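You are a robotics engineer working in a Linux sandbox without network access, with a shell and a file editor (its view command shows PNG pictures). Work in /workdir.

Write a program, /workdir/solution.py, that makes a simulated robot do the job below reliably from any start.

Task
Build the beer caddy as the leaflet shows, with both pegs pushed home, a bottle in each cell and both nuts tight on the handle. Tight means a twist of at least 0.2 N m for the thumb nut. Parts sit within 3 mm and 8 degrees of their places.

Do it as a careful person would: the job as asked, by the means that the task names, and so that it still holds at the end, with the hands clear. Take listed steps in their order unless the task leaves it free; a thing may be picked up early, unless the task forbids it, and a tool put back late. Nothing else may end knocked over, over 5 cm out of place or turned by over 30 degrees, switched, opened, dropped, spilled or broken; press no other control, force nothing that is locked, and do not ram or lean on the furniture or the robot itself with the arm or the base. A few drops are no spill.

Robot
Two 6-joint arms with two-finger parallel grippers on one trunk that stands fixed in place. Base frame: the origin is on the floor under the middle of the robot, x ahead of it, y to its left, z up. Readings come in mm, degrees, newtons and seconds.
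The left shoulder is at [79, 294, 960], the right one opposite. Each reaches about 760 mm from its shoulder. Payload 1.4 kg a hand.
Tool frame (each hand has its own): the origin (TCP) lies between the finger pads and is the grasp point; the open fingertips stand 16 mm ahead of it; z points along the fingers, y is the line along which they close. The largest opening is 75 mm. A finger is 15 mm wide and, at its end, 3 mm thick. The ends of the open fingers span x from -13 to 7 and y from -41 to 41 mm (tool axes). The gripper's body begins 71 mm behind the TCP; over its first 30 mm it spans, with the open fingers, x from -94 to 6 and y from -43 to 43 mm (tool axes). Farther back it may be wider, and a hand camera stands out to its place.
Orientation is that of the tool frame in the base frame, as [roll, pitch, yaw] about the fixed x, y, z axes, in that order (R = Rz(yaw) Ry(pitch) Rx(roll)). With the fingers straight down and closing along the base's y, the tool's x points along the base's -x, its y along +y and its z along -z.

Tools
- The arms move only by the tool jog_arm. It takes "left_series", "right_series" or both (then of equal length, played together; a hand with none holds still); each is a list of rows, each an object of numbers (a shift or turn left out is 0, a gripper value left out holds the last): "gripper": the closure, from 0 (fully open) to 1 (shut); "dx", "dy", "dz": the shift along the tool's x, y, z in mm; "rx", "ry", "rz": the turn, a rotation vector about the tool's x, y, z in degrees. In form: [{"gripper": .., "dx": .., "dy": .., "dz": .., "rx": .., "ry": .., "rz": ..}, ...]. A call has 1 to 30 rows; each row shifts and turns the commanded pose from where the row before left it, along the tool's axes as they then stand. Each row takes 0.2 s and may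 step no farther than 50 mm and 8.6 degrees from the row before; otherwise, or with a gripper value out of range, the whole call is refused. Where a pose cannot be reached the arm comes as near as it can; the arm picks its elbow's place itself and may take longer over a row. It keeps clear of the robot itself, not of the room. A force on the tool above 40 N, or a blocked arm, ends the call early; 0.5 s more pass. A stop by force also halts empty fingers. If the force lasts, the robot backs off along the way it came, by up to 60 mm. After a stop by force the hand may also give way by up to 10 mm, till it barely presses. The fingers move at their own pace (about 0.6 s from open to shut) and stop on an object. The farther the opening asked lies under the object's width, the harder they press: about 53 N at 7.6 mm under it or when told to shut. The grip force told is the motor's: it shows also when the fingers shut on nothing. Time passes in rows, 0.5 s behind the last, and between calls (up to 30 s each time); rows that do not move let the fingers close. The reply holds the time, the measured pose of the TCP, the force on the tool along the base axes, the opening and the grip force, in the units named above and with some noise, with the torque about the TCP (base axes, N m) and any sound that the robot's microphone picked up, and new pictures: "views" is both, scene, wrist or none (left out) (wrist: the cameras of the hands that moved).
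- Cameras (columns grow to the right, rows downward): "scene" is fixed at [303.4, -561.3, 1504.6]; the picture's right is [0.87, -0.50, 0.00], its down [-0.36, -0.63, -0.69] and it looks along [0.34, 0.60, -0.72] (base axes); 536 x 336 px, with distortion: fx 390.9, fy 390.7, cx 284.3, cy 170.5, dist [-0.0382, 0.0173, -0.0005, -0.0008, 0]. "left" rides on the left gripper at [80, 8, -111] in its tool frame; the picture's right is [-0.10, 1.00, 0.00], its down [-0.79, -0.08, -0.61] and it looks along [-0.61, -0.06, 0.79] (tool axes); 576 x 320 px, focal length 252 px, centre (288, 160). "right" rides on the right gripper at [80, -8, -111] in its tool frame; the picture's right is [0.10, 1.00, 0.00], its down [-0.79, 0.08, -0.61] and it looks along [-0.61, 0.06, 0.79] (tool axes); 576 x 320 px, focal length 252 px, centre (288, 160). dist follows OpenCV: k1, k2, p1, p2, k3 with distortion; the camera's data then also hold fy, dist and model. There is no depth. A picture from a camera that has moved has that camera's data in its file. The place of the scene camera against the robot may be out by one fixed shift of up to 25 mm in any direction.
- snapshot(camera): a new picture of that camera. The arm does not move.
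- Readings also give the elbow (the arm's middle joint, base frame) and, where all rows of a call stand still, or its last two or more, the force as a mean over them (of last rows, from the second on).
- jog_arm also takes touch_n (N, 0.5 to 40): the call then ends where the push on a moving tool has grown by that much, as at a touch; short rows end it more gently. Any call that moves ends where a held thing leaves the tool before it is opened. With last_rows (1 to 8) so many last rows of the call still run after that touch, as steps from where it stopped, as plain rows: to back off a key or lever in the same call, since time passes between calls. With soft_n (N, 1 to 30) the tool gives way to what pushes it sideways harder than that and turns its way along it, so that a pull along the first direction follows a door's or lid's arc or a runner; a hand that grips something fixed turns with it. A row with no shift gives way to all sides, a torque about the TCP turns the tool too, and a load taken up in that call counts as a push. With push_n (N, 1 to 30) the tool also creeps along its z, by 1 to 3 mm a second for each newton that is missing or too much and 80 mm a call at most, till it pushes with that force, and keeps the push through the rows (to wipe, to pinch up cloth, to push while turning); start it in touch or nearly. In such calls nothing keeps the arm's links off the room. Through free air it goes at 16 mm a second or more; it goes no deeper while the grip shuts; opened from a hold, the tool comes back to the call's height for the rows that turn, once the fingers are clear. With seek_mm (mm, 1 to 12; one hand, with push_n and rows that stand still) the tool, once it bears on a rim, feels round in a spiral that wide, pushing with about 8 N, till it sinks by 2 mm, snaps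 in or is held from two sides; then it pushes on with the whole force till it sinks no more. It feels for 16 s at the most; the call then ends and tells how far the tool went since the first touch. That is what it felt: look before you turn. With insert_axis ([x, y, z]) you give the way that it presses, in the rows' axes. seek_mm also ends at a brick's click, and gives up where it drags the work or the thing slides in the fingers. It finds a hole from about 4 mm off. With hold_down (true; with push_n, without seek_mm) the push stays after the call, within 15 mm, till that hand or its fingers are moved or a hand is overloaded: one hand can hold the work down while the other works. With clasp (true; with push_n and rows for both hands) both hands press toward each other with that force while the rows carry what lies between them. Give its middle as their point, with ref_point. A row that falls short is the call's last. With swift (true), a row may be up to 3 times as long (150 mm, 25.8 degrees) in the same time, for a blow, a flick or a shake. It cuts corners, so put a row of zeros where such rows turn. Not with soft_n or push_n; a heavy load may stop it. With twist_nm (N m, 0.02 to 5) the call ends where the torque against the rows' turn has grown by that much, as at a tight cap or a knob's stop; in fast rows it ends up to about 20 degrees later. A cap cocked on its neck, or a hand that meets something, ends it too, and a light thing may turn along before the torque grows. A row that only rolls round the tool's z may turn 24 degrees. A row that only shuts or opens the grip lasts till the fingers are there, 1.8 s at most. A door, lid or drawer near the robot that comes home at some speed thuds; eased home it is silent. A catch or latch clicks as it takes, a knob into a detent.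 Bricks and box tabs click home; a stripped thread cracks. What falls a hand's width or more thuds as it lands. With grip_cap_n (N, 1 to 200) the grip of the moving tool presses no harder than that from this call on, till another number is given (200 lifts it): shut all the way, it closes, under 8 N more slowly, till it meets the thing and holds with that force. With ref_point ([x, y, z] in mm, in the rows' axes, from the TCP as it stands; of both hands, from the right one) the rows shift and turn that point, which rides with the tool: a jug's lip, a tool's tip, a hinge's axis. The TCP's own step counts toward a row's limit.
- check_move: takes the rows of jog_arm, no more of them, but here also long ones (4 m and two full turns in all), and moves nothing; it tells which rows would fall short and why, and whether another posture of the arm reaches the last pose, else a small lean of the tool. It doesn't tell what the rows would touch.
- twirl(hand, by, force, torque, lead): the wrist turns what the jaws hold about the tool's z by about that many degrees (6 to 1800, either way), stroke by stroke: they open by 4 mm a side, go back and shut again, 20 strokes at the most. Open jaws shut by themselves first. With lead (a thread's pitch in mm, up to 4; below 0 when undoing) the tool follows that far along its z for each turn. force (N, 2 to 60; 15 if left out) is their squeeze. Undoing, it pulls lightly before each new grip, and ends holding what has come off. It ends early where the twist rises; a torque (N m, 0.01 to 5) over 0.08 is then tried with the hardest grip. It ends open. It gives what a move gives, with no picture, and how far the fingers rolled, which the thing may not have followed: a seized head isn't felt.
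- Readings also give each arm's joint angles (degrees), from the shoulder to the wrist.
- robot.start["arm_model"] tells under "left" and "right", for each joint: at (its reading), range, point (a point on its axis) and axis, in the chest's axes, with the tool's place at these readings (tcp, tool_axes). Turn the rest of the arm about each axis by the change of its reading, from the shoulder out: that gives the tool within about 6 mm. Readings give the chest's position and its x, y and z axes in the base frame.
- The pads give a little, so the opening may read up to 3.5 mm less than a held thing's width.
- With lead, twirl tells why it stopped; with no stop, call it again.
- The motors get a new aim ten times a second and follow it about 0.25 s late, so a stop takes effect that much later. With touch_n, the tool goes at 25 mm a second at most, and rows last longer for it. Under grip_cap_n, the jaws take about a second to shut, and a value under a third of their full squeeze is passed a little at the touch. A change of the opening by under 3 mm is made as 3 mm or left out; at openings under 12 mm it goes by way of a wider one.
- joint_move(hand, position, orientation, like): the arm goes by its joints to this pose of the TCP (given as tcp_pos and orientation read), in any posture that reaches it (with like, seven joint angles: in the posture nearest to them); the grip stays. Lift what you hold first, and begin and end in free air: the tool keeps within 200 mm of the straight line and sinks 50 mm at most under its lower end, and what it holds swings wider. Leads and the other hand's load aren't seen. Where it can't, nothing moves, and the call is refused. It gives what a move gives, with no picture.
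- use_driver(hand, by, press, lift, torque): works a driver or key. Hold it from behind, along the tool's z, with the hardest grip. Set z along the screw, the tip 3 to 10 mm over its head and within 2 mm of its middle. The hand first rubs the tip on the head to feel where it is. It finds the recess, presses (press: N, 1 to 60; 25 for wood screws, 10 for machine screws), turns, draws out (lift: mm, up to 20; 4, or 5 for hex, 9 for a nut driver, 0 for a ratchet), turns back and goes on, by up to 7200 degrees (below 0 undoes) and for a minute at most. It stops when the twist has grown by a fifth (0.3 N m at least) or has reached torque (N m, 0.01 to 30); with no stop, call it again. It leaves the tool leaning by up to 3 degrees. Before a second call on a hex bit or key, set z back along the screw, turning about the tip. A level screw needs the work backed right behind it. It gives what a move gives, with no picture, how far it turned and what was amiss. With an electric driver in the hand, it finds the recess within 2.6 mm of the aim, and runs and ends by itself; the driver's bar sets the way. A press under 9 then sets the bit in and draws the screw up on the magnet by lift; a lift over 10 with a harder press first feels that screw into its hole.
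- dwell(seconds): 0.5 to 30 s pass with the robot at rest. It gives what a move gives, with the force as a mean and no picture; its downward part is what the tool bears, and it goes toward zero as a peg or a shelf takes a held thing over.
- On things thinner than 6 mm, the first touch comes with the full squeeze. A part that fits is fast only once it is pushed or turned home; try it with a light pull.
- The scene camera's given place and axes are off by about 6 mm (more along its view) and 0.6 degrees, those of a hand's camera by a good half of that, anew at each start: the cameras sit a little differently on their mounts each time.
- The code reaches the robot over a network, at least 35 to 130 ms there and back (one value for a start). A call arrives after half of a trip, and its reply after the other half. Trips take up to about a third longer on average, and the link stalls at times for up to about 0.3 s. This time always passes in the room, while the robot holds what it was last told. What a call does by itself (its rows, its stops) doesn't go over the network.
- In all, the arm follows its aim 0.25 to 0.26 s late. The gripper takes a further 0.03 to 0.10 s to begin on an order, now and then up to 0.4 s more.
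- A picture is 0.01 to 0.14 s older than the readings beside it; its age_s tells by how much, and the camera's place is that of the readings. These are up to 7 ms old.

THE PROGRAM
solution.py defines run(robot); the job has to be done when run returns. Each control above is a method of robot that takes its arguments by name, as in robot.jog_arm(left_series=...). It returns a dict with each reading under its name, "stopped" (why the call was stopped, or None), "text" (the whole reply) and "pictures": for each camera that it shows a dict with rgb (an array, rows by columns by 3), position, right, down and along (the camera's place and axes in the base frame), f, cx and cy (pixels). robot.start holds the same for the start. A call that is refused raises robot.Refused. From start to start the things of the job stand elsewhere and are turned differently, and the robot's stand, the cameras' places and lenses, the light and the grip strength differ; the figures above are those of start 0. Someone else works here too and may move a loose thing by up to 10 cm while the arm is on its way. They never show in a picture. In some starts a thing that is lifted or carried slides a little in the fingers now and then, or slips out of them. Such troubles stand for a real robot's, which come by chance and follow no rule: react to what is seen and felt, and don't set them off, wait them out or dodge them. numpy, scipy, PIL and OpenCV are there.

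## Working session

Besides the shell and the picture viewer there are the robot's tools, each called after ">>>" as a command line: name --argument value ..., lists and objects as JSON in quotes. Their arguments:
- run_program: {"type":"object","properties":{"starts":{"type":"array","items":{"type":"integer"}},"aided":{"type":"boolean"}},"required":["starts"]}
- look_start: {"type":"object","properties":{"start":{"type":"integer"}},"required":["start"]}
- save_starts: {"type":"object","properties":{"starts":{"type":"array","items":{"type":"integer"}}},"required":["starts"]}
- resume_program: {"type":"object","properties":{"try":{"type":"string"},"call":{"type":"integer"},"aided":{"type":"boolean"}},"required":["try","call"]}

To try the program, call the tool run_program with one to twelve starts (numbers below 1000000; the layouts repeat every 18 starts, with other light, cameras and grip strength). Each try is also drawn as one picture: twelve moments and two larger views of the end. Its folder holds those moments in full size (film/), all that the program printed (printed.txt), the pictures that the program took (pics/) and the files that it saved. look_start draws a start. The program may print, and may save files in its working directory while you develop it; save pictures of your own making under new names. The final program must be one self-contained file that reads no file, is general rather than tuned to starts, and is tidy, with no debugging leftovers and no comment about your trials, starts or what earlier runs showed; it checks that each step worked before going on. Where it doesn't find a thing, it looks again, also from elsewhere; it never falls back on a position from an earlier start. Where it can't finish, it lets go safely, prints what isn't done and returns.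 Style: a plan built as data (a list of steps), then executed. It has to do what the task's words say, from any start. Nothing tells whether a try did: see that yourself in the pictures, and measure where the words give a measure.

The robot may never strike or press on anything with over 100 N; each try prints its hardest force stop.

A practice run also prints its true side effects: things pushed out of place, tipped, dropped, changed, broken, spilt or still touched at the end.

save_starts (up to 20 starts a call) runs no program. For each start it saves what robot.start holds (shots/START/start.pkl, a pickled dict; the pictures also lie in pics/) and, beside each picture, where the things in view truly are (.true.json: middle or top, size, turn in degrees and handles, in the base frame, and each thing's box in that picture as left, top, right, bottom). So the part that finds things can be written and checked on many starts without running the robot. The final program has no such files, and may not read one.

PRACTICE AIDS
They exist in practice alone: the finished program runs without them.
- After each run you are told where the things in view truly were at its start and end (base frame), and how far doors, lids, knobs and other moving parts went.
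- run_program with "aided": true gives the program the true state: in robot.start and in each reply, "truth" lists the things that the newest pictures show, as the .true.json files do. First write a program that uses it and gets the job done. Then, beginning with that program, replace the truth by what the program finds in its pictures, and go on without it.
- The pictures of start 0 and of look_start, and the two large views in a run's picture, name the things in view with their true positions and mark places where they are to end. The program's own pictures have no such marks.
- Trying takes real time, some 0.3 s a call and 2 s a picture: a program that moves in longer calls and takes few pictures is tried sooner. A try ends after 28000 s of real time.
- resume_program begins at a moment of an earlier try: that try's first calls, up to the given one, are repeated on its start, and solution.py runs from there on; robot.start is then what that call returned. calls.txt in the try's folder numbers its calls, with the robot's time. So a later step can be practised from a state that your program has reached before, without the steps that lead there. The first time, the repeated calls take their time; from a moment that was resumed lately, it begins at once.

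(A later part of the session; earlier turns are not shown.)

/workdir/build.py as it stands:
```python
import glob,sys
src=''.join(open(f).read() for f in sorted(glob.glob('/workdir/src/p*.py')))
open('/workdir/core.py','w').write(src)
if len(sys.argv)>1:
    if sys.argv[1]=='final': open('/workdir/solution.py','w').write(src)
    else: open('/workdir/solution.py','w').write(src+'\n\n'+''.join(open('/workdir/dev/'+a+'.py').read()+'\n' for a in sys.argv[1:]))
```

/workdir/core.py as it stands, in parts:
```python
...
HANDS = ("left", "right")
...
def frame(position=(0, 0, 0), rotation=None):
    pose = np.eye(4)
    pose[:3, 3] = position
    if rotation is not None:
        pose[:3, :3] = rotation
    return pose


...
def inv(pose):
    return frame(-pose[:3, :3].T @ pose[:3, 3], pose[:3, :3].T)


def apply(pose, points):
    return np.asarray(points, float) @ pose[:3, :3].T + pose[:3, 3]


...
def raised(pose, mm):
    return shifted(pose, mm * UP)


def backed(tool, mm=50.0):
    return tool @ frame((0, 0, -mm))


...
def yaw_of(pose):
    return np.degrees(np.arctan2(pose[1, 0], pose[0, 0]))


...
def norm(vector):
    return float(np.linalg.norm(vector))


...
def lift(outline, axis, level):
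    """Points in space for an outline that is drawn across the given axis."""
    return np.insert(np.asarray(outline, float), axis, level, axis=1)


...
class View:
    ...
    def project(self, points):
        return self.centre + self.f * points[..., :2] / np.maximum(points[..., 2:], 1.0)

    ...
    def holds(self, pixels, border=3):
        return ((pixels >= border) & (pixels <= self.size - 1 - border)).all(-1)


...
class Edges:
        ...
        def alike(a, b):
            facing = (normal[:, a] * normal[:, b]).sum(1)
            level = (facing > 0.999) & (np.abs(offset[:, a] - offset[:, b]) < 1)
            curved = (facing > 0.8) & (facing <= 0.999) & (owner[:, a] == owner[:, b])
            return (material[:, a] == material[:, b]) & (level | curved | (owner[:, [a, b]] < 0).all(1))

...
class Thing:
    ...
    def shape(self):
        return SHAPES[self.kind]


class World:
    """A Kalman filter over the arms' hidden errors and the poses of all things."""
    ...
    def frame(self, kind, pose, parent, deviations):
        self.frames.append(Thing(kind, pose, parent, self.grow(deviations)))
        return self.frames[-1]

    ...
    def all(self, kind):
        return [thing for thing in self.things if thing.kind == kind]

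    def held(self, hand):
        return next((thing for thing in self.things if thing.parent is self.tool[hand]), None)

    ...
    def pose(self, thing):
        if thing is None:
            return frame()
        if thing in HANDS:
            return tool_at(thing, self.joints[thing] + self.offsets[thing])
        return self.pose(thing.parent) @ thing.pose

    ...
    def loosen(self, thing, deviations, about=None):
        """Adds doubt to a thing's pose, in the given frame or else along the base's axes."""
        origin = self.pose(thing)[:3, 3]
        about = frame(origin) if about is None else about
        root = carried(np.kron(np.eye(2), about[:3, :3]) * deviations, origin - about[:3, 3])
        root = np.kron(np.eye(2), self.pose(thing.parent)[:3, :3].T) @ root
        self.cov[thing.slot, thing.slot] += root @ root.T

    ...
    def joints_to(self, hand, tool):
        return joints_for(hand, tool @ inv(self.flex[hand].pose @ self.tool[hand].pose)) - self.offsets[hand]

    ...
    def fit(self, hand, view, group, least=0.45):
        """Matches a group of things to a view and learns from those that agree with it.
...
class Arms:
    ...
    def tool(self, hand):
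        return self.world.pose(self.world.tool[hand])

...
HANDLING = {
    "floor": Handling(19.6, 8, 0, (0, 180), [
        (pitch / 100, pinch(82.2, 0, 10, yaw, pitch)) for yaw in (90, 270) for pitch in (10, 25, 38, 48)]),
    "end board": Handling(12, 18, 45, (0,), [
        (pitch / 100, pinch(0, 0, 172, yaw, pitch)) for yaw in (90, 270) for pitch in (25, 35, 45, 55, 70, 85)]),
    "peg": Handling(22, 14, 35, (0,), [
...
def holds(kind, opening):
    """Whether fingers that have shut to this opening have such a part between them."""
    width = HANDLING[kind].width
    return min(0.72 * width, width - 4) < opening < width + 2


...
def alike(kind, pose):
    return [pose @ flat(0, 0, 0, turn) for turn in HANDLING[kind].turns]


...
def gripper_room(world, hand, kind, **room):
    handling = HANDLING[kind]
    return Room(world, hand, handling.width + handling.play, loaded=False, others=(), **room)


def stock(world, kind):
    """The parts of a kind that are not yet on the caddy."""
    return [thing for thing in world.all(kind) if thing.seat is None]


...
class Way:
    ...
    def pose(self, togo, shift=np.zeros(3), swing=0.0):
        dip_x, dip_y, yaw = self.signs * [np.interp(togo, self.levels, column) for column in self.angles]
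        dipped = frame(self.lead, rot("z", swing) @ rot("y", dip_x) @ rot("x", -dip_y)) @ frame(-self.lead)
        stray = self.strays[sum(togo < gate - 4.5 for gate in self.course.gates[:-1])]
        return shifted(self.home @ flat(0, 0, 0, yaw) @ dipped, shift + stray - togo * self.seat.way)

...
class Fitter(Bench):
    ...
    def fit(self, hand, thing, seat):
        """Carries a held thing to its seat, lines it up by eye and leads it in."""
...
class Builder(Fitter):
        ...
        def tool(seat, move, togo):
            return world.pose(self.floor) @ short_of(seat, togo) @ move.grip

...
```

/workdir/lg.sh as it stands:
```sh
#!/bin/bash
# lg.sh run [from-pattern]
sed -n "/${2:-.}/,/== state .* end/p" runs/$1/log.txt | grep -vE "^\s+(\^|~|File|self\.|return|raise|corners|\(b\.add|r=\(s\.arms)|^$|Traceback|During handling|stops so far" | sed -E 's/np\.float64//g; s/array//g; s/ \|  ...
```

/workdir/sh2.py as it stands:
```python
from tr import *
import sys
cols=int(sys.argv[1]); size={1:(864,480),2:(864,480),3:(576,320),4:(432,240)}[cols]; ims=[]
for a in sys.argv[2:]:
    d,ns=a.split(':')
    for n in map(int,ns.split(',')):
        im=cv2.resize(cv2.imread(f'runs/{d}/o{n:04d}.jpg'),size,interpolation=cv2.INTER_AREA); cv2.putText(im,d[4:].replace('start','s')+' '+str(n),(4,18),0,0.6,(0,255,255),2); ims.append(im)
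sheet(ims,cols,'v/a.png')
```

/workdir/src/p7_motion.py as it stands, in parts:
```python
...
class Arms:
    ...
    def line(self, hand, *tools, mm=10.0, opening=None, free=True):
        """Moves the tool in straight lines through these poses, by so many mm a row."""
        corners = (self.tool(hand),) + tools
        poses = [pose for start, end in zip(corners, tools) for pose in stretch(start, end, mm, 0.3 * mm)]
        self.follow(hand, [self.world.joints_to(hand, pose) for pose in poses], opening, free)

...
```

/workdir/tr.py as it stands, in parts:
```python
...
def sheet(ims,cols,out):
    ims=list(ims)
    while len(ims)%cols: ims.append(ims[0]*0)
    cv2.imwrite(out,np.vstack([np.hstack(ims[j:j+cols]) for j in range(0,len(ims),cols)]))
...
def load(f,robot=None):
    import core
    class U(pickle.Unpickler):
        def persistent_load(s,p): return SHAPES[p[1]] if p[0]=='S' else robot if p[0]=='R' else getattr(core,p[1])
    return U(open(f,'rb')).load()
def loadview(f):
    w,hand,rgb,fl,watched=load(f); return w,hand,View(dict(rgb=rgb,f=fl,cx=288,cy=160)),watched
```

```bash
cd /workdir && for s in 6 11 16; do echo "=== $s"; grep -E -A1 "^TROUBLE" runs/034_start$s/log.txt | cut -c1-170 | head -8; done; W=170 ./lg.sh 034_start11 | grep -v "look " | head -75
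```

```text
=== 6
TROUBLE 4 Changed("the caddy's path is not free") turn_round>move_caddy>slide_to
== state 224 t=459.0 trouble 4
--
TROUBLE 16 NoWay('there is no place to which the nut can be moved') add>fetch>park
== state 704 t=1289.0 trouble 16
--
TROUBLE 16 NoWay('there is no place to which the nut can be moved') add>fetch>park
== state 708 t=1293.1 trouble 16
=== 11
TROUBLE 3 NoWay('there is no place to which the peg can be moved') peg>add>fetch>park
== state 122 t=246.4 trouble 3
--
TROUBLE 3 NoWay('there is no place to which the peg can be moved') peg>add>fetch>park
== state 126 t=251.4 trouble 3
--
TROUBLE 3 NoWay('there is no place to which the peg can be moved') peg>add>fetch>park
== state 130 t=254.7 trouble 3
=== 16
TROUBLE 4 NoWay('there is no place to which the nut can be moved') turn_round>move_caddy>slide_to>park
== state 156 t=316.7 trouble 4
--
TROUBLE 4 NoWay('there is no place to which the nut can be moved') turn_round>move_caddy>slide_to>park
== state 160 t=343.0 trouble 4
--
TROUBLE 13 Changed('the bottle is not seen at its place') add>check
== state 617 t=1180.5 trouble 13
[14 42s] grasp ('left', 'bottle', ([380., 23., 740.]), (1.9))
 move 21 left rows 6 err [-1.2 2.6 -4.3] [0.4 0.7 0.1] F [-1.4 -0.2 -5. ] w 27.9
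[22 76s] set_down (([492., 405., 740.]), 15)
 move 24 left rows 36 err [-2. -2.3 -3.5] [-0.4 0.9 -0.4] F [-1.4 -0.4 -3.3] w 27.9
[31 93s] grasp ('left', 'nut', ([469., 31., 740.]), (2.8))
[39 115s] set_down (([352., 418., 740.]), 11)
[48 133s] slide (([480., 17., 740.]), 91)
[48 133s] grasp ('right', 'floor', ([613., -20., 740.]), (1.0))
== state 59 t=149.9 step 0 True
[59 150s] grasp ('left', 'end board', ([602., 267., 744.]), (1.7))
[67 161s] fit ('left', 'end board')
[67 161s] rest right
 move 68 right rows 16 err [ 0.4 1.6 -3.3] [-0.2 -0. -0.1] F [-0.1 0.3 -1.3] w 27.5
 before watch togo 41.9 off [ 1.5 -4.2 0. ] turn [-1. 0.1 0.4] sd [6.87 1.53 2.02 0.25 2.02 0.34]
 after watch togo 38.9 off [ 3.3 -3.7 0. ] turn [-1.4 -0.4 0.1] sd [0.18 0.28 0.17 0.08 0.08 0.1 ]
 lead_in [1 1 1] togo 21.4 off [1.2 0.3 0. ] turn [ 0. -0.1 -0. ] sd [0.39 0.46 0.36 0.11 0.09 0.12]
 press 81 rows 4 goal 17.4 f 0.5 -> togo 20.7 off [-1.1 2.1 0. ] turn [ 0. -0. -0.3] F [ 1.3 -1.5 5. ]
 press 82 rows 22 goal 18.7 f 1.3 -> togo 20.9 off [-1.1 1.2 0. ] turn [ 0. 0. -0.1] F [ 0.8 -0.5 0.5]
 press 83 rows 22 goal 18.9 f 1.6 -> togo 14.4 off [-0.9 2.4 0. ] turn [-0.4 1.5 -0.3] F [ 2.7 -2.2 -2.6]
 press 84 rows 5 goal 6.4 f 0.5 -> togo 4.3 off [0.1 3.4 0. ] turn [ 0.5 -0.3 -0.3] F [-1. 1.3 -1. ]
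 press 85 rows 4 goal -1.5 f 0.5 -> togo 1.2 off [1.6 0.8 0. ] turn [-0.1 -0.4 -0. ] F [-2.1 -0.3 5.1]
[86 199s] leave ('left', 'end board')
 check end board left 0.86 120 [-0.73 -0.01 0.51]
 check end board right 0.83 92 [-0.89 -0.07 0.02]
== state 91 t=203.4 step 1 True
[91 203s] grasp ('left', 'end board', ([601., 333., 744.]), (1.5))
 move 100 left rows 8 err [-0.6 -0.6 -3.5] [ 0. 0.2 -0.1] F [-1.4 0.8 -2.5] w 11.6
[101 218s] fit ('left', 'end board')
 before watch togo 41.2 off [-2.3 -1.2 0. ] turn [-0.1 0.5 -0.6] sd [7.07 1.56 2.11 0.26 2.05 0.37]
 after watch togo 41.0 off [-1.7 0.1 0. ] turn [-0.2 0.7 -1.2] sd [0.24 0.25 0.21 0.07 0.12 0.09]
 lead_in [-1 -1 1] togo 21.7 off [-0.3 0.4 0. ] turn [ 0.2 0.2 -0. ] sd [0.33 0.4 0.32 0.1 0.1 0.1 ]
 press 112 rows 4 goal 17.7 f 0.5 -> togo 15.4 off [-0. 0.7 0. ] turn [-0.5 1. 0. ] F [ 0. 0.1 -0.9]
 press 113 rows 5 goal 7.4 f 0.5 -> togo 5.1 off [-0.2 1.1 0. ] turn [0.1 0.1 0.2] F [-1.6 0.8 -1.7]
 press 114 rows 5 goal -1.5 f 0.5 -> togo 0.3 off [0.2 0.5 0. ] turn [ 0.1 -0.1 0.1] F [-0.3 0.4 4.1]
[115 239s] leave ('left', 'end board')
 check end board left 0.83 35 [-0. -0. -0.06]
 check end board right 0.86 65 [0.11 0.01 0.1 ]
== state 120 t=243.8 step 2 True
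 move 121 right rows 5 err [2.4 0.1 4.7] [ 0.4 -0.8 -0.1] F [0. 0.7 0.2] w 27.5
TROUBLE 3 NoWay('there is no place to which the peg can be moved') peg>add>fetch>park
== state 122 t=246.4 trouble 3
recover peg
TROUBLE 3 NoWay('there is no place to which the peg can be moved') peg>add>fetch>park
== state 126 t=251.4 trouble 3
recover peg
TROUBLE 3 NoWay('there is no place to which the peg can be moved') peg>add>fetch>park
== state 130 t=254.7 trouble 3
recover None
TROUBLE 3 NoWay('there is no place to which the peg can be moved') peg>add>fetch>park
== state 134 t=258.4 trouble 3
recover peg
TROUBLE 3 NoWay('there is no place to which the peg can be moved') peg>add>fetch>park
== state 142 t=267.5 trouble 3
recover peg
TROUBLE 3 NoWay('there is no place to which the peg can be moved') peg>add>fetch>park
== state 146 t=269.9 trouble 3
recover None
[148 270s] grasp ('right', 'peg', ([364., -65., 749.]), (7.8))
[148 270s] rest left
[158 317s] set_down (([ 550., -179., 749.]), -26)
[167 333s] slide (([391., 8., 740.]), 129)
[167 333s] grasp ('right', 'end board', ([484., -50., 744.]), (0.9))
 move 174 right rows 16 err [11.7 3.6 2.1] [ 1.3 -2.2 -1.7] F [3.5 2. 0.2] w 11.6
 move 179 right rows 15 err [-4.5 -1.2 -0.2] [-0.2 0.9 -0. ] F [-2.5 -0.8 0.1] w 29.6
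TROUBLE 3 NoWay('there is no place to which the peg can be moved') peg>add>fetch>park
== state 180 t=357.6 trouble 3
recover peg
TROUBLE 3 NoWay('there is no place to which the peg can be moved') peg>add>fetch>park
== state 184 t=360.7 trouble 3
== state 184 t=360.7 step 3 False
recover None
[186 361s] rest left
recover None
[188 361s] rest right
== state 190 t=365.1 end
```

```bash
cd /workdir && python build.py && cat > u7.py <<'E'
from tr import *
import core,sys,time
core.log=lambda *a:None
b,n=load(sys.argv[1]); w=b.world; F=w.pose(b.floor); kind=sys.argv[2]
print('bench',w.bench[:3,3].round(),round(yaw_of(w.bench),1))
for t in w.things:
    P=w.pose(t)
    if t.parent is None: print(t.kind,P[:3,3].round(),round(yaw_of(P)),'rel',apply(inv(w.bench),P[:3,3]).round())
for t in stock(w,kind):
    P=w.pose(t); print('==',t.kind,P[:3,3].round(),round(yaw_of(P)))
    for hand in HANDS:
        room=gripper_room(w,hand,kind,ignore=[t])
        H=HANDLING[kind]
        for gi,(c,g) in enumerate(H.grips+H.spares):
            best=None
            for at in alike(kind,P):
                tools=[backed(at@g),at@g,raised(at@g,H.rise)]
                J=[w.joints_to(hand,x) for x in tools]; sp=min(map(joint_room,J))
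                if sp<0: continue
                gaps=np.min([room.gaps(j) for j in J],axis=0)
                names=[x.kind for x in room.things]+['BORDER','BENCH','?','trunk']
                if len(names)>len(gaps): names.remove('?')
                o=np.argsort(gaps)[:3]
                e=(min(sp,gaps.min()),round(sp,1),[(names[i],round(float(gaps[i]),1)) for i in o],round(yaw_of(at)))
                if best is None or e[0]>best[0]: best=e
            if best: print(hand,gi,best[1:])
E
OMP_NUM_THREADS=1 python u7.py runs/034_start11/s0122.pkl peg; OMP_NUM_THREADS=1 python u7.py runs/034_start6/s0704.pkl nut;  OMP_NUM_THREADS=1 python u7.py runs/034_start16/s0156.pkl nut
```

```text
bench [418. 277. 740.] 1.1
slat rack [418. 277. 740.] 1 rel [ 0. -0.  0.]
bottle [491. 406. 740.] 14 rel [ 75. 127.  -0.]
bottle [ 637. -186.  740.] 2 rel [ 210. -468.    0.]
bottle [ 812. -255.  740.] 2 rel [ 383. -540.    0.]
handle [465. 154. 740.] 176 rel [  45. -125.    0.]
peg [ 427. -197.  749.] 72 rel [  -1. -474.    9.]
peg [363. -66. 749.] -83 rel [ -62. -342.    9.]
nut [ 370. -180.  740.] 2 rel [ -58. -456.    0.]
floor [484.  15. 740.] 90 rel [  61. -263.    0.]
divider stand [ 432. -249.  740.] 1 rel [   3. -526.    0.]
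bottle [ 604. -284.  740.] 1 rel [ 174. -565.    0.]
nut [353. 419. 740.] 11 rel [-63. 143.  -0.]
== peg [ 427. -197.  749.] 72
left 7 (np.float64(7.8), [('notched divider', 1.5), ('divider stand', 2.2), ('BENCH', 18.3)], 72)
right 4 (np.float64(41.0), [('notched divider', -2.4), ('divider stand', 0.8), ('BENCH', 21.9)], 72)
right 5 (np.float64(40.9), [('notched divider', -2.8), ('divider stand', 1.5), ('BENCH', 20.8)], 72)
right 6 (np.float64(29.1), [('notched divider', -0.4), ('divider stand', 2.0), ('BENCH', 19.6)], 72)
right 7 (np.float64(18.6), [('notched divider', 1.5), ('divider stand', 2.2), ('BENCH', 18.3)], 72)
right 8 (np.float64(40.6), [('notched divider', 0.2), ('divider stand', 9.0), ('BENCH', 12.2)], 72)
right 9 (np.float64(43.1), [('notched divider', -2.8), ('divider stand', 6.9), ('BENCH', 12.2)], 72)
right 10 (np.float64(37.0), [('notched divider', -1.7), ('divider stand', 5.5), ('BORDER', 7.1)], 72)
== peg [363. -66. 749.] -83
left 0 (np.float64(25.5), [('end board', -0.7), ('floor', 20.5), ('BENCH', 21.9)], -83)
left 1 (np.float64(30.4), [('end board', 4.0), ('BENCH', 20.8), ('trunk', 24.5)], -83)
left 2 (np.float64(34.5), [('trunk', -1.4), ('end board', 9.3), ('BENCH', 19.6)], -83)
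left 3 (np.float64(37.9), [('trunk', -25.8), ('end board', 18.0), ('BENCH', 18.3)], -83)
left 8 (np.float64(25.2), [('end board', -0.2), ('BENCH', 12.2), ('floor', 16.6)], -83)
left 9 (np.float64(37.3), [('end board', 1.1), ('BENCH', 12.2), ('floor', 16.4)], -83)
left 10 (np.float64(40.3), [('end board', 2.7), ('BENCH', 12.2), ('end board', 14.6)], -83)
right 0 (np.float64(37.6), [('end board', -0.7), ('floor', 20.5), ('BENCH', 21.9)], -83)
right 1 (np.float64(43.5), [('end board', 4.0), ('BENCH', 20.8), ('floor', 25.2)], -83)
right 2 (np.float64(35.1), [('trunk', 6.0), ('end board', 9.3), ('BENCH', 19.6)], -83)
right 3 (np.float64(24.5), [('trunk', -16.1), ('end board', 18.0), ('BENCH', 18.3)], -83)
right 11 (np.float64(37.1), [('end board', -0.6), ('BENCH', 12.2), ('floor', 16.6)], -83)
right 12 (np.float64(43.2), [('end board', -1.5), ('BENCH', 12.2), ('floor', 13.9)], -83)
right 13 (np.float64(41.7), [('notched divider', -0.6), ('end board', 1.8), ('nut', 10.8)], -83)
bench [456. 221. 740.] 0.2
slat rack [456. 221. 740.] 0 rel [0. 0. 0.]
floor [430.   8. 740.] 119 rel [ -27. -213.    0.]
divider stand [ 461. -305.  740.] 0 rel [   3. -526.    1.]
nut [ 479. -396.  740.] 0 rel [  21. -617.    1.]
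== nut [ 479. -396.  740.] 0
right 0 (np.float64(16.3), [('BORDER', -4.8), ('BENCH', 13.7), ('divider stand', 39.1)], 90)
right 1 (np.float64(10.6), [('BORDER', -4.8), ('BENCH', 13.7), ('handle', 40.0)], 90)
right 2 (np.float64(4.4), [('BORDER', -4.8), ('BENCH', 13.7), ('handle', 40.0)], 90)
right 3 (np.float64(13.7), [('BORDER', -4.7), ('BENCH', 13.7), ('handle', 40.0)], 75)
right 4 (np.float64(7.5), [('BORDER', -4.7), ('BENCH', 13.7), ('handle', 40.0)], 75)
bench [365. 372. 740.] 0.5
slat rack [365. 372. 740.] 0 rel [-0.  0.  0.]
bottle [628.  70. 740.] -27 rel [ 260. -304.   -0.]
bottle [ 744. -175.  740.] 2 rel [ 374. -551.   -0.]
bottle [634. -43. 740.] 1 rel [ 266. -417.   -0.]
bottle [ 573. -143.  740.] 2 rel [ 204. -517.   -0.]
handle [447. 496. 740.] 1 rel [ 83. 122.  -0.]
peg [472. -35. 749.] -98 rel [ 104. -408.    9.]
nut [398. 261. 740.] 1 rel [  32. -112.   -0.]
nut [325. -21. 740.] 1 rel [ -43. -393.    0.]
floor [437. 147. 740.] -64 rel [  70. -226.    0.]
divider stand [ 372. -154.  740.] 1 rel [   3. -526.    0.]
== nut [398. 261. 740.] 1
left 0 (np.float64(43.1), [('forked divider', -2.2), ('end board', -0.0), ('floor', 0.1)], 31)
left 1 (np.float64(38.9), [('end board', -2.1), ('floor', -0.0), ('forked divider', 2.0)], 31)
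left 2 (np.float64(10.0), [('end board', -5.6), ('slat', 3.7), ('floor', 4.0)], -104)
left 3 (np.float64(36.0), [('slat', -2.8), ('end board', 1.3), ('forked divider', 1.6)], -74)
left 4 (np.float64(10.5), [('forked divider', -2.8), ('slat', -2.5), ('end board', 5.7)], -89)
right 4 (np.float64(2.5), [('end board', -4.1), ('floor', -1.1), ('BENCH', 12.4)], 31)
== nut [325. -21. 740.] 1
left 0 (np.float64(31.4), [('BENCH', 12.7), ('end board', 17.1), ('floor', 37.4)], 1)
left 1 (np.float64(36.2), [('BENCH', 12.7), ('trunk', 13.0), ('end board', 16.3)], 1)
left 2 (np.float64(43.3), [('BENCH', 12.7), ('trunk', 26.3), ('slat rack', 40.0)], -44)
left 3 (np.float64(29.6), [('BENCH', 12.7), ('slat rack', 40.0), ('slat', 40.0)], -59)
left 4 (np.float64(19.5), [('BENCH', 12.7), ('slat rack', 40.0), ('slat', 40.0)], -59)
right 0 (np.float64(36.4), [('BENCH', 12.7), ('end board', 17.1), ('floor', 37.4)], 1)
right 1 (np.float64(41.3), [('BENCH', 12.7), ('trunk', 16.0), ('end board', 16.3)], 1)
right 2 (np.float64(35.6), [('BENCH', 12.7), ('trunk', 13.7), ('slat rack', 40.0)], 31)
right 3 (np.float64(21.2), [('BENCH', 12.7), ('trunk', 22.3), ('notched divider', 40.0)], 46)
right 4 (np.float64(13.4), [('BENCH', 12.7), ('notched divider', 25.2), ('divider stand', 29.1)], 61)
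```

```bash
cd /workdir && ls shots | head -30; ls shots/6 shots/6/pics; python - <<'E'
import json,glob,numpy as np
rows=[]
for s in range(18):
    T={}
    for f in glob.glob(f'/workdir/shots/{s}/pics/*.true.json'):
        d=json.load(open(f))
        for t in (d if isinstance(d,list) else d.get('things',d)):
            T[t['name']]=t
    if s==6:
        for k,t in T.items(): print(k,{a:b for a,b in t.items() if a not in('name','box')})
E
```

```text
0
1
10
11
12
13
14
15
16
17
2
3
4
5
6
7
8
9
shots/6:
pics
start.pkl

shots/6/pics:
000_left.json
000_left.png
000_left.true.json
000_right.json
000_right.png
000_right.true.json
000_scene.json
000_scene.png
000_scene.true.json
caddy floor {'centre': [599.0, -48.0, 752.0], 'size': [184.0, 160.0, 24.0], 'yaw': -91.0, 'tilt': 0, 'foot_top_z': [740.0, 764.0]}
end board {'centre': [645.0, 208.0, 862.0], 'size': [12.0, 156.0, 237.0], 'yaw': 90.0, 'tilt': 0, 'foot_top_z': [744.0, 981.0]}
locking peg {'centre': [485.0, -221.0, 749.0], 'size': [18.0, 18.0, 60.0], 'yaw': -67.0, 'tilt': 90, 'foot_top_z': [740.0, 758.0]}
side slat {'centre': [462.0, 220.0, 780.0], 'size': [129.0, 8.0, 72.0], 'yaw': -90.0, 'tilt': 0, 'foot_top_z': [744.0, 816.0]}
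notched divider {'centre': [465.0, -305.0, 780.0], 'size': [119.0, 6.0, 72.0], 'yaw': 0.0, 'tilt': 0, 'foot_top_z': [744.0, 816.0]}
forked divider {'centre': [514.0, 220.0, 776.0], 'size': [119.0, 6.0, 64.0], 'yaw': -90.0, 'tilt': 0, 'foot_top_z': [744.0, 808.0]}
handle bar {'centre': [471.0, 22.0, 748.0], 'size': [168.0, 26.0, 16.0], 'yaw': 102.0, 'tilt': 0, 'foot_top_z': [740.0, 756.0]}
stubby bottle {'centre': [405.0, -195.0, 824.0], 'size': [54.0, 54.0, 168.0], 'yaw': 124.0, 'tilt': 0, 'foot_top_z': [740.0, 908.0]}
thumb nut {'centre': [446.0, -105.0, 747.0], 'size': [25.0, 25.0, 14.0], 'yaw': 68.0, 'tilt': 0, 'foot_top_z': [740.0, 754.0]}
```

```bash
cd /workdir && ls runs/034_start6/o07*.jpg | head -12; python sh2.py 2 034_start6:707,711,715,719 2>&1 | tail -1
```

```text
runs/034_start6/o0701.jpg
runs/034_start6/o0702.jpg
runs/034_start6/o0704.jpg
runs/034_start6/o0705.jpg
runs/034_start6/o0706.jpg
runs/034_start6/o0708.jpg
runs/034_start6/o0709.jpg
runs/034_start6/o0710.jpg
runs/034_start6/o0712.jpg
runs/034_start6/o0713.jpg
runs/034_start6/o0714.jpg
runs/034_start6/o0716.jpg
```

```bash
cd /workdir && python sh2.py 2 034_start6:704,708,712,716; grep -n "nut" runs/034_start6/log.txt | grep -v look | head -20 | cut -c1-160; grep -A1 "grasp.*nut" runs/034_start6/log.txt | head; cat shots/6/pics/000_scene.true.json | python -c "
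import json,sys
for t in json.load(sys.stdin): print(t['name'],t['centre'],t['yaw'])"
```

```text
136:[194 393s] grasp ('right', 'nut', array([ 440., -106.,  740.]), np.float64(2.9))
505:[672 1240s] grasp ('right', 'nut', array([ 608., -257.,  739.]), np.float64(1.9))
513:[682 1256s] fit ('right', 'nut')
525:[697 1280s] leave ('right', 'nut')
528:   check nut left 0.86 25 [-1.18 -0.56  5.9 ]
530:   check nut right 0.84 27 [-0.64 -0.56  5.96]
533:TROUBLE 16 NoWay('there is no place to which the nut can be moved') add>fetch>park
535:recover nut
540:TROUBLE 16 NoWay('there is no place to which the nut can be moved') add>fetch>park
542:recover nut
546:TROUBLE 16 NoWay('there is no place to which the nut can be moved') add>fetch>park
554:TROUBLE 16 Changed('the nut is not where it was') add>fetch>park>confirm
556:recover nut
570:TROUBLE 16 NoWay('there is no place to which the nut can be moved') add>fetch>park
572:recover nut
576:TROUBLE 16 NoWay('there is no place to which the nut can be moved') add>fetch>park
582:TROUBLE 16 NoWay('there is no place to which the nut can be moved') add>fetch>park
584:recover nut
588:TROUBLE 16 NoWay('there is no place to which the nut can be moved') add>fetch>park
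605:nut [462.1 -50.2 970.9] 29.1 1.8
[194 393s] grasp ('right', 'nut', array([ 440., -106.,  740.]), np.float64(2.9))
   look 197 right 0.1s nut:0.78/27 | missing
--
[672 1240s] grasp ('right', 'nut', array([ 608., -257.,  739.]), np.float64(1.9))
[672 1240s] rest leftTraceback (most recent call last):
  File "<string>", line 3, in <module>
    for t in json.load(sys.stdin): print(t['name'],t['centre'],t['yaw'])
                                         ~^^^^^^^^
TypeError: string indices must be integers, not 'str'
```

View /workdir/v/a.png

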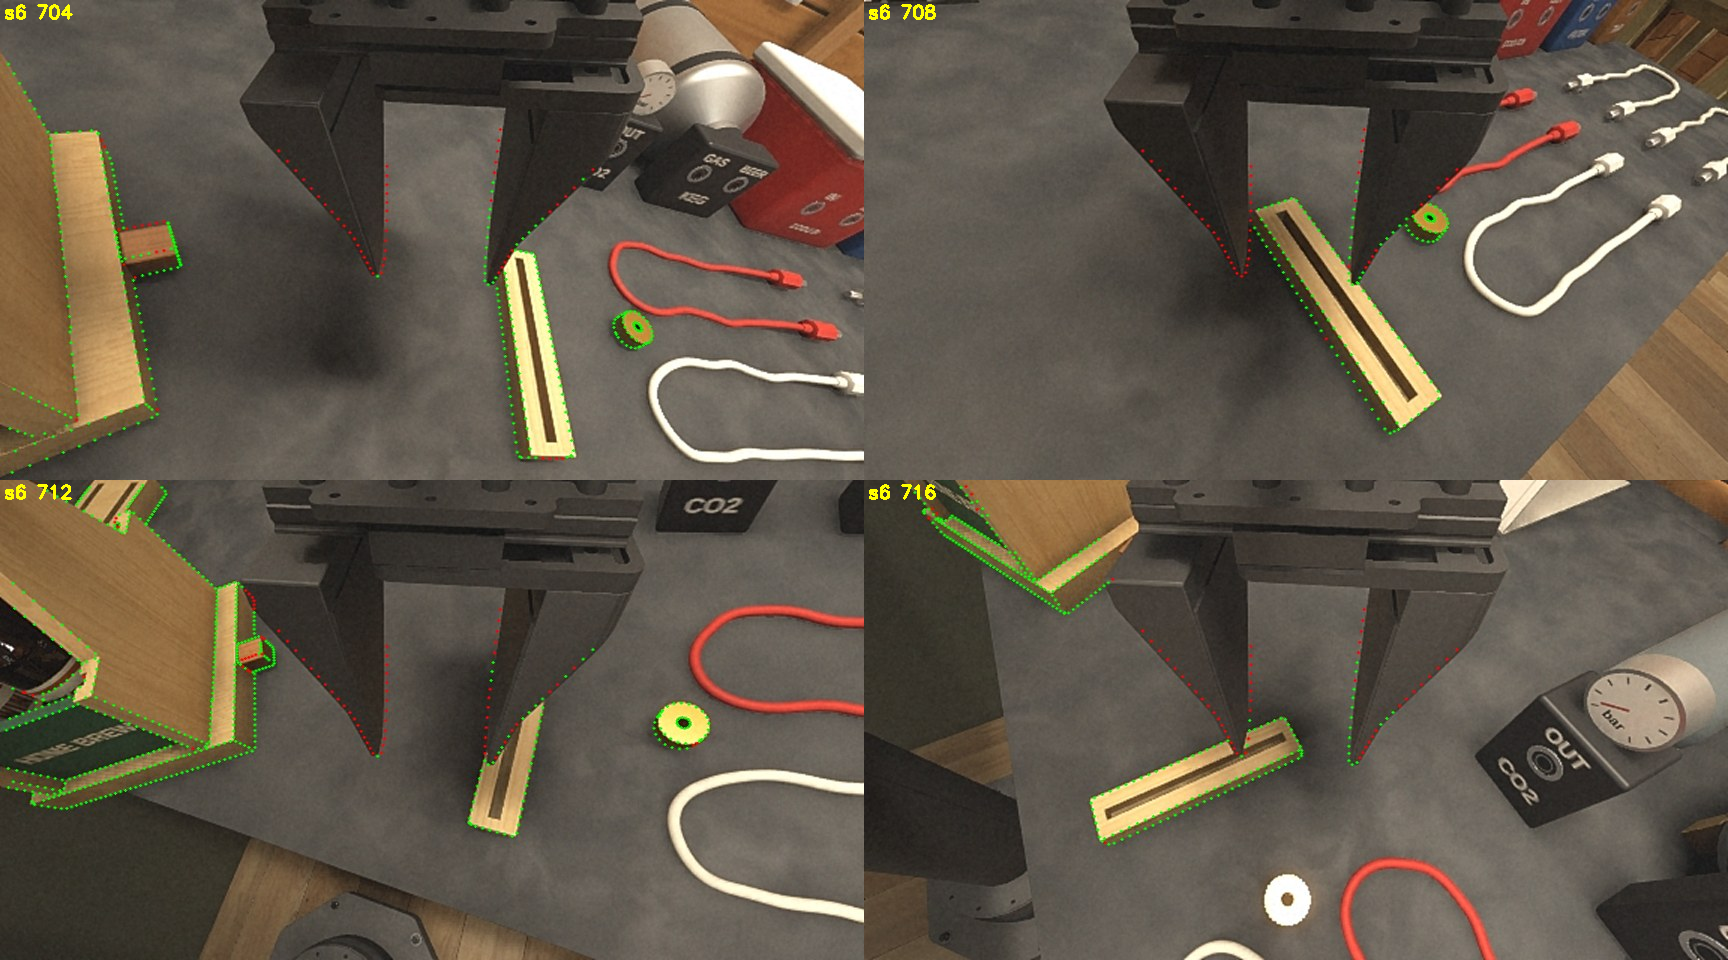

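```bash
cd /workdir && sed -n 136,146p runs/034_start6/log.txt | cut -c1-170; grep -n "missing.*nut" runs/034_start6/log.txt | head -30 | cut -c1-120; cat tr.py | head -40; cat > u8.py <<'E'
from tr import *
import core,sys,glob
for run in sys.argv[1:]:
    fs=sorted(glob.glob(f'runs/{run}/w*.pkl'))
    for f in fs[::len(fs)//14]:
        w,hand,view,_=loadview(run,int(f[-8:-4]))
        if w.held(hand): continue
        for x in w.fingers[hand]: w.loosen(x,[0,2.5,0,0,0,0],w.pose(w.tool[hand]))
        sc=w.fit(hand,view,w.fingers[hand],0.3)
        print(f[-8:-4],hand,w.opening[hand],[round(float(x.pose[1,3]-s*w.opening[hand]/2),1) for x,s in zip(w.fingers[hand],(1,-1))],[round(a,2) for a,o in sc.values()],w.camera[hand].pose[:3,3].round(1))
E
OMP_NUM_THREADS=1 python u8.py 034_start6 034_start9
```

```text
[194 393s] grasp ('right', 'nut', array([ 440., -106.,  740.]), np.float64(2.9))
   look 197 right 0.1s nut:0.78/27 | missing
   look 199 right 0.1s nut:0.81/31 | missing
   look 203 right 0.1s nut:0.90/30 | missing
[203 417s] set_down (array([ 603., -260.,  738.]), 3)
   look 206 right 0.1s peg:0.55/35 nut:0.87/31 | missing
      move 208 right rows 4 err [ 1.7 -0.4  4.4] [-0.  -0.5 -0.1] F [-2.8 -0.3  2.2] w 24.5
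   look 212 right 0.1s nut:0.89/23 | missing
[212 434s] slide (array([522., -30., 740.]), 2)
[212 434s] grasp ('right', 'end board', array([595.,  22., 744.]), np.float64(1.6))
   look 214 right 0.1s end bo:0.91/104 | missing
1:   look 0 left 1.9s  | missing end board floor bottle nut
2:   look 0 right 1.0s divide:0.23/19 notche:0.13/26 peg:0.06/5 peg:0.11/6 | missing bottle nut
3:   look 2 left 0.2s  | missing bottle nut
5:   look 4 left 0.8s divide:0.17/6 notche:0.16/7 slat r:0.45/5 board :0.59/30 floor:0.17/112 | missing notched divider 
6:   look 6 right 0.6s end bo:0.47/9 nut:0.29/16 | missing notched divider nut
7:   look 8 left 0.3s  | missing notched divider nut
8:   look 10 right 0.3s  | missing nut
9:   look 12 right 0.2s  | missing nut
11:   look 14 left 0.2s  | missing nut
12:   look 17 right 0.2s  | missing nut
13:   look 19 left 0.2s board :0.33/16 | missing nut
14:   look 21 right 0.2s  | missing nut
15:   look 23 left 0.2s  | missing nut
16:   look 25 right 0.2s nut:0.42/26 | missing nut
553:   look 716 right 0.1s  | missing nut
557:   look 717 left 0.1s  | missing nut
558:   look 718 right 0.1s  | missing nut
560:   look 720 left 0.1s  | missing nut
561:   look 722 left 0.2s bottle:0.44/8 | missing nut
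562:   look 724 right 0.1s  | missing nut
563:   look 726 right 0.1s peg:0.47/32 | missing nut
564:   look 728 right 0.1s  | missing nut
565:   look 730 left 0.1s board :0.45/20 | missing nut
566:   look 732 right 0.2s peg:0.56/7 | missing nut
from core import *
import json,glob,pickle
np.set_printoptions(precision=2,suppress=True,linewidth=200)
NAME={'caddy floor':'floor','locking peg':'peg','side slat':'slat','handle bar':'handle','stubby bottle':'bottle','thumb nut':'nut'}
def truth(s):
    out={}
    for f in glob.glob(f'/workdir/shots/{s%18}/pics/*.true.json'):
        for t in json.load(open(f))['things']: out[(t['name'],tuple(t['centre']))]=t
    res=[]
    for t in out.values():
        n=NAME.get(t['name'],t['name']); c=np.array(t['centre'],float); z=t['foot_top_z'][0]
        res.append((n,flat(c[0],c[1],z if n!='peg' else 749,t['yaw'])))
        if n=='forked divider': res+=[('slat rack',flat(c[0]-52,c[1],740)),('board rack',flat(c[0]+131,c[1]+20,740))]
        if n=='notched divider': res.append(('divider stand',flat(c[0],c[1],740)))
    return res
def draw(w,hand,view,s=1.5,only=None):
    things,bodies=w.bodies(hand)
    E=Edges(view,w.pose(w.camera[hand]),bodies,[i for i,t in enumerate(things) if only is None or t in only])
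    im=cv2.resize(view.rgb[:,:,::-1].copy(),None,fx=s,fy=s,interpolation=cv2.INTER_CUBIC)
    if len(E.pixel):
        E.measure(3); ch=np.arange(len(E.pixel)); wt=E.nearest(ch,ch*0.,0.9)[1]
        for p,x in zip(E.pixel,wt):
            cv2.circle(im,tuple(np.round(((p+0.5)*s-0.5)*8).astype(int)),7,(0,0,255) if x<0.3 else (0,255,0),-1,cv2.LINE_AA,3)
    return np.ascontiguousarray(im[::-1,::-1])
def sheet(ims,cols,out):
    ims=list(ims)
    while len(ims)%cols: ims.append(ims[0]*0)
    cv2.imwrite(out,np.vstack([np.hstack(ims[j:j+cols]) for j in range(0,len(ims),cols)]))
def align(w,tr):
    A=frame()
    for lim in(70,70,40,20,10):
        pr=[]
        for t in w.things:
            P=A@w.pose(t); c=[(norm(T[:3,3]-P[:3,3]),i) for i,(n,T) in enumerate(tr) if n==t.kind]
            if c and min(c)[0]<lim: pr.append((w.pose(t)[:2,3],tr[min(c)[1]][1][:2,3]))
        if len(pr)<2: break
        a,b=np.array(pr).transpose(1,0,2); da,db=a-a.mean(0),b-b.mean(0)
        ang=np.degrees(np.arctan2((da[:,0]*db[:,1]-da[:,1]*db[:,0]).sum(),(da*db).sum()))
        A=flat(*b.mean(0),0,ang)@flat(*-a.mean(0),0)
    return ATraceback (most recent call last):
  File "/workdir/u8.py", line 6, in <module>
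    w,hand,view,_=loadview(run,int(f[-8:-4]))
                  ~~~~~~~~^^^^^^^^^^^^^^^^^^^
TypeError: loadview() takes 1 positional argument but 2 were given
```

```bash
cd /workdir && sed -n 40,70p tr.py; cat > u9.py <<'E'
from tr import *
import sys
ims=[]
for run in sys.argv[1:]:
    G=np.mgrid[-130:330:1.0,-760:-480:1.0].transpose(1,2,0); P=lift(G.reshape(-1,2),2,4.0)
    best=np.zeros(len(P)); out=np.zeros((len(P),3),np.uint8)
    for f in sorted(glob.glob(f'runs/{run}/w*.pkl'))[8:]:
        w,hand,view,*_=loadview(f)
        if hand!='right' or w.bench is None or not w.all('divider stand'): continue
        cam=w.pose(w.camera[hand]); Q=apply(w.bench,P); L=apply(inv(cam),Q)
        if L[:,2].max()<100: continue
        L[:,2]=np.maximum(L[:,2],1); px=view.project(L); ok=view.holds(px,0)
        ok&=~((abs(px[:,0]-288)<170)&(px[:,1]>120))
        q=ok*(cam[2,3]-740)/np.linalg.norm(L,axis=1)**3
        m=q>best
        if m.sum()<2000: continue
        best[m]=q[m]; i=np.rint(px[m]).astype(int); out[m]=view.rgb[np.clip(i[:,1],0,319),np.clip(i[:,0],0,575)][:,::-1]
    im=np.ascontiguousarray(out.reshape(*G.shape[:2],3)[::-1,::-1])
    for y in range(-750,-480,50): cv2.line(im,(-481-y,0),(-481-y,8),(0,255,255)); cv2.putText(im,str(y),(-481-y-14,20),0,0.3,(0,255,255))
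    for x in range(-100,330,50): cv2.line(im,(0,329-x),(8,329-x),(0,255,255)); cv2.putText(im,str(x),(10,329-x+3),0,0.3,(0,255,255))
    cv2.putText(im,run,(60,450),0,0.5,(0,255,255)); ims.append(im)
sheet(ims,6,'v/a.png')
E
sed -i 's/w,hand,view,_=loadview(run,int(f\[-8:-4\]))/w,hand,view,*_=loadview(f)/' u8.py; OMP_NUM_THREADS=1 python u8.py 034_start6 034_start9; OMP_NUM_THREADS=1 python u9.py 034_start6 034_start9 034_start10 034_start12 034_start14 034_start15
```

```text
    return A
def compare(w,tr):
    out=[];left=list(tr); A=align(w,tr); worst=0
    for t in w.things:
        P=A@w.pose(t); c=[(norm(T[:3,3]-P[:3,3]),i) for i,(n,T) in enumerate(left) if n==t.kind]
        if not c: out.append(f'EXTRA {t.kind} {P[:3,3].round()}'); continue
        d,i=min(c)
        if d>15: out.append(f'FALSE {t.kind} {P[:3,3].round()} d={d:.0f}')
        else: n,T=left.pop(i); worst=max(worst,d)
    return out+['worst %.1f'%worst,'MISSING '+' '.join(n for n,T in left if n not in('slat','end board','forked divider','board rack','notched divider'))]
def plot(series,title='',size=(420,300),line=False):
    """series: list of (x,y[,colour])"""
    W,H=size; im=np.full((H,W,3),255,np.uint8); xs=np.concatenate([s[0] for s in series]); ys=np.concatenate([s[1] for s in series])
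    x0,x1,y0,y1=xs.min(),xs.max()+1e-9,ys.min(),ys.max()+1e-9
    P=lambda x,y:(int(40+(x-x0)/(x1-x0)*(W-50)),int(H-20-(y-y0)/(y1-y0)*(H-45)))
    if x0<0<x1: cv2.line(im,P(0,y0),P(0,y1),(200,200,200))
    if y0<0<y1: cv2.line(im,P(x0,0),P(x1,0),(200,200,200))
    for k,s in enumerate(series):
        c=[(200,0,0),(0,0,220),(0,150,0),(0,0,0),(200,0,200),(0,160,200)][k%6]; pts=[P(x,y) for x,y in zip(s[0],s[1])]
        for p in pts: cv2.circle(im,p,2,c,-1)
        if line: cv2.polylines(im,[np.array(pts)],False,c)
    for t,p in((title,(45,14)),('%.3g'%y1,(0,30)),('%.3g'%y0,(0,H-22)),('%.3g'%x0,(35,H-4)),('%.3g'%x1,(W-45,H-4))): cv2.putText(im,t,p,0,0.42,(0,0,0))
    return im
def load(f,robot=None):
    import core
    class U(pickle.Unpickler):
        def persistent_load(s,p): return SHAPES[p[1]] if p[0]=='S' else robot if p[0]=='R' else getattr(core,p[1])
    return U(open(f,'rb')).load()
def loadview(f):
    w,hand,rgb,fl,watched=load(f); return w,hand,View(dict(rgb=rgb,f=fl,cx=288,cy=160)),watched
0000 left 75.0 [-1.2, 0.1] [0.56, 0.95] [  79.9    9.4 -114.7]
0089 right 75.0 [-0.0, 0.0] [0.97, 0.9] [  84.1   -8.1 -114. ]
0157 left 29.4 [0.2, -0.2] [0.95, 0.92] [  81.8    9.8 -117.7]
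0216 right 30.4 [0.6, -0.4] [0.92, 0.94] [  86.9   -8.  -117.5]
0342 left 0.0 [-0.8, 0.9] [0.78, 0.94] [  82.     9.9 -117.8]
0455 left 20.8 [0.2, -0.3] [0.93, 0.89] [  82.6    9.9 -118.4]
0512 right 22.0 [0.7, -0.3] [0.85, 0.92] [  88.7   -7.3 -119.2]
0567 right 22.0 [0.8, -0.3] [0.83, 0.93] [  88.9   -7.3 -119.3]
0623 left 50.2 [0.3, -0.3] [0.92, 0.92] [  82.5   10.  -117.9]
0676 right 43.1 [1.2, -0.8] [0.89, 0.89] [  88.9   -7.3 -119.3]
0717 left 44.3 [0.1, -0.2] [0.92, 0.8] [  82.3   10.  -117.7]
0748 left 44.3 [0.3, -0.2] [0.41, 0.89] [  82.3   10.  -117.7]
0000 left 75.0 [0.0, 0.7] [0.54, 0.91] [  79.     7.  -112.3]
0050 left 44.2 [0.3, -0.4] [0.87, 0.93] [  81.2    6.3 -115.2]
0164 right 27.6 [0.3, -0.3] [0.96, 0.96] [  79.8   -8.6 -112.4]
0222 left 29.5 [0.6, -0.8] [0.76, 0.9] [  84.     6.3 -119. ]
0385 right 0.0 [-0.8, 1.1] [0.86, 0.66] [  79.7   -8.3 -112.1]
0493 right 21.9 [0.5, -0.2] [0.87, 0.93] [  80.5   -8.4 -112.9]
0593 right 50.4 [0.8, -0.3] [0.97, 0.97] [  80.1   -8.9 -112.3]
0644 right 50.2 [0.7, -0.3] [0.7, 0.96] [  79.9   -9.  -112. ]
0699 right 50.2 [0.7, -0.2] [0.92, 0.86] [  79.6   -9.1 -111.8]
1229 left 42.9 [1.1, -1.5] [0.92, 0.93] [  85.3    5.9 -120.5]
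```

View /workdir/v/a.png

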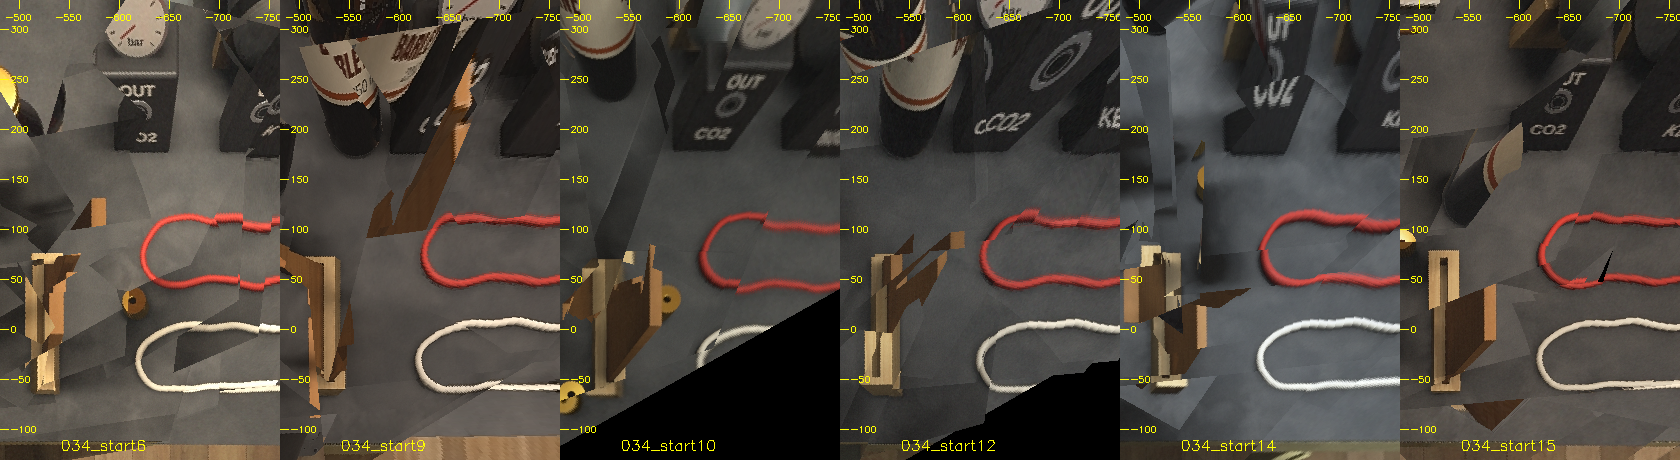

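```bash
cd /workdir && cat > u10.py <<'E'
from tr import *
import core,sys,glob
for run in sys.argv[1:]:
    fs=sorted(glob.glob(f'runs/{run}/w*.pkl')); R={}; last={}
    for f in fs:
        w,hand,view,*_=loadview(f)
        if w.held(hand): continue
        last[hand]=w.camera[hand].pose[:3,3].copy()
        key=(hand,int(round(w.opening[hand]/7)*7))
        if len(R.get(key,[]))>=10: continue
        v=World(); v.joints,v.opening=dict(w.joints),dict(w.opening)
        for h in HANDS:
            for x,s in zip(v.fingers[h],(1,-1)): x.pose=frame((0,s*w.opening[h]/2,0))
        sc=v.fit(hand,view,v.fingers[hand],0.6)
        if len(sc)==2 and min(a for a,o in sc.values())>0.7:
            sd=np.sqrt(np.diag(v.cov[v.camera[hand].slot,v.camera[hand].slot]))
            R.setdefault(key,[]).append(np.r_[v.camera[hand].pose[:3,3],sd[:3],np.mean([a for a,o in sc.values()])])
    print(run,last)
    for k in sorted(R): a=np.array(R[k]); print('  ',k,len(a),np.median(a,0).round(1)[:6],a.std(0).round(1)[:3],a[:,6].mean().round(2))
E
OMP_NUM_THREADS=1 python u10.py 034_start6 034_start9 034_start14
```

```text
034_start6 {'left': array([  82.3 ,   10.06, -117.65]), 'right': array([  88.91,   -7.33, -119.34])}
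   ('left', 0) 3 [  80.     9.7 -115.8    1.6    0.7    2.2] [0.4 0.  0.8] 0.77
   ('left', 21) 10 [  79.9    9.5 -115.9    1.     0.5    1.4] [0.2 0.  0.2] 0.9
   ('left', 28) 10 [  80.     9.6 -116.     0.9    0.5    1.3] [0.3 0.3 0.5] 0.9
   ('left', 42) 10 [  80.7    9.7 -116.7    0.7    0.6    1. ] [0.1 0.2 0.2] 0.85
   ('left', 49) 10 [  80.8    9.9 -116.6    0.6    0.6    0.9] [0.1 0.3 0.2] 0.91
   ('left', 77) 4 [  81.2   10.1 -116.8    0.5    0.7    0.7] [0.1 0.1 0.1] 0.88
   ('right', 0) 7 [  84.    -8.2 -113.9    1.6    0.6    2.1] [0.1 0.1 0.3] 0.86
   ('right', 21) 10 [  82.9   -8.  -113.7    1.     0.5    1.5] [0.1 0.1 0.3] 0.95
   ('right', 28) 10 [  83.    -8.1 -113.3    0.9    0.5    1.3] [0.2 0.1 0.3] 0.92
   ('right', 35) 9 [  83.5   -7.9 -113.8    0.8    0.5    1.1] [0.2 0.2 0.3] 0.89
   ('right', 42) 10 [  83.7   -8.2 -113.8    0.7    0.5    1. ] [0.2 0.2 0.2] 0.89
   ('right', 49) 10 [  83.5   -8.2 -113.7    0.6    0.6    0.9] [0.2 0.2 0.4] 0.94
   ('right', 77) 10 [  84.4   -8.3 -113.9    0.5    0.7    0.7] [0.1 0.1 0.1] 0.85
034_start9 {'left': array([  85.32,    5.87, -120.46]), 'right': array([  79.17,   -8.9 , -111.22])}
   ('left', 21) 10 [  79.2    6.2 -113.7    0.9    0.5    1.4] [0.1 0.1 0.3] 0.86
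   ('left', 28) 7 [  79.3    6.  -113.8    0.9    0.5    1.3] [0.1 0.1 0.2] 0.9
   ('left', 42) 10 [  79.6    6.2 -113.7    0.7    0.6    1. ] [0.1 0.2 0.2] 0.86
   ('left', 49) 10 [  79.7    6.4 -113.7    0.6    0.6    0.9] [0.3 0.2 0.3] 0.9
   ('left', 77) 1 [  80.     6.6 -113.7    0.5    0.7    0.7] [0. 0. 0.] 0.76
   ('right', 0) 8 [  80.    -8.9 -113.3    1.6    0.6    2.1] [0.5 0.  1.3] 0.88
   ('right', 21) 10 [  77.7   -8.7 -110.9    1.     0.5    1.4] [0.  0.1 0.1] 0.93
   ('right', 28) 10 [  77.8   -8.6 -110.7    0.9    0.5    1.3] [0.1 0.1 0.2] 0.92
   ('right', 35) 9 [  77.8   -8.9 -110.5    0.8    0.5    1.1] [0.1 0.1 0.1] 0.89
   ('right', 49) 10 [  78.    -8.9 -110.3    0.6    0.6    0.9] [0.1 0.2 0.1] 0.95
   ('right', 77) 1 [  78.2   -9.1 -110.     0.5    0.7    0.7] [0. 0. 0.] 0.87
034_start14 {'left': array([  77.58,    9.09, -107.59]), 'right': array([  88.6 ,   -5.32, -124.15])}
   ('left', 0) 7 [  82.3    9.4 -114.7    1.6    0.7    2.1] [0.7 0.3 1.2] 0.87
   ('left', 21) 10 [  78.     8.8 -108.8    0.9    0.5    1.4] [0.2 0.  0.2] 0.92
   ('left', 28) 10 [  77.8    8.8 -108.2    0.8    0.5    1.2] [0.2 0.1 0.2] 0.93
   ('left', 42) 10 [  77.5    8.8 -107.3    0.7    0.5    0.9] [0.1 0.1 0.1] 0.94
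   ('left', 49) 10 [  77.6    8.8 -107.2    0.6    0.6    0.9] [0.3 0.1 0.1] 0.92
   ('left', 77) 2 [  77.6    9.  -106.8    0.5    0.6    0.6] [0.  0.1 0. ] 0.93
   ('right', 0) 10 [  81.3   -7.6 -116.     1.6    0.6    2.1] [0.2 0.1 0.3] 0.88
   ('right', 21) 10 [  81.7   -7.5 -117.     1.     0.5    1.5] [0.1 0.2 0.2] 0.88
   ('right', 28) 1 [  82.    -7.7 -117.1    0.9    0.5    1.3] [0. 0. 0.] 0.87
   ('right', 35) 9 [  82.3   -7.7 -117.4    0.8    0.6    1.2] [0.2 0.1 0.2] 0.88
   ('right', 42) 10 [  82.8   -7.6 -117.9    0.7    0.6    1. ] [0.2 0.3 0.2] 0.87
   ('right', 49) 10 [  82.7   -7.8 -117.6    0.6    0.6    0.9] [0.2 0.2 0.2] 0.94
   ('right', 77) 10 [  83.4   -7.8 -118.1    0.5    0.7    0.7] [0.2 0.1 0.1] 0.87
```

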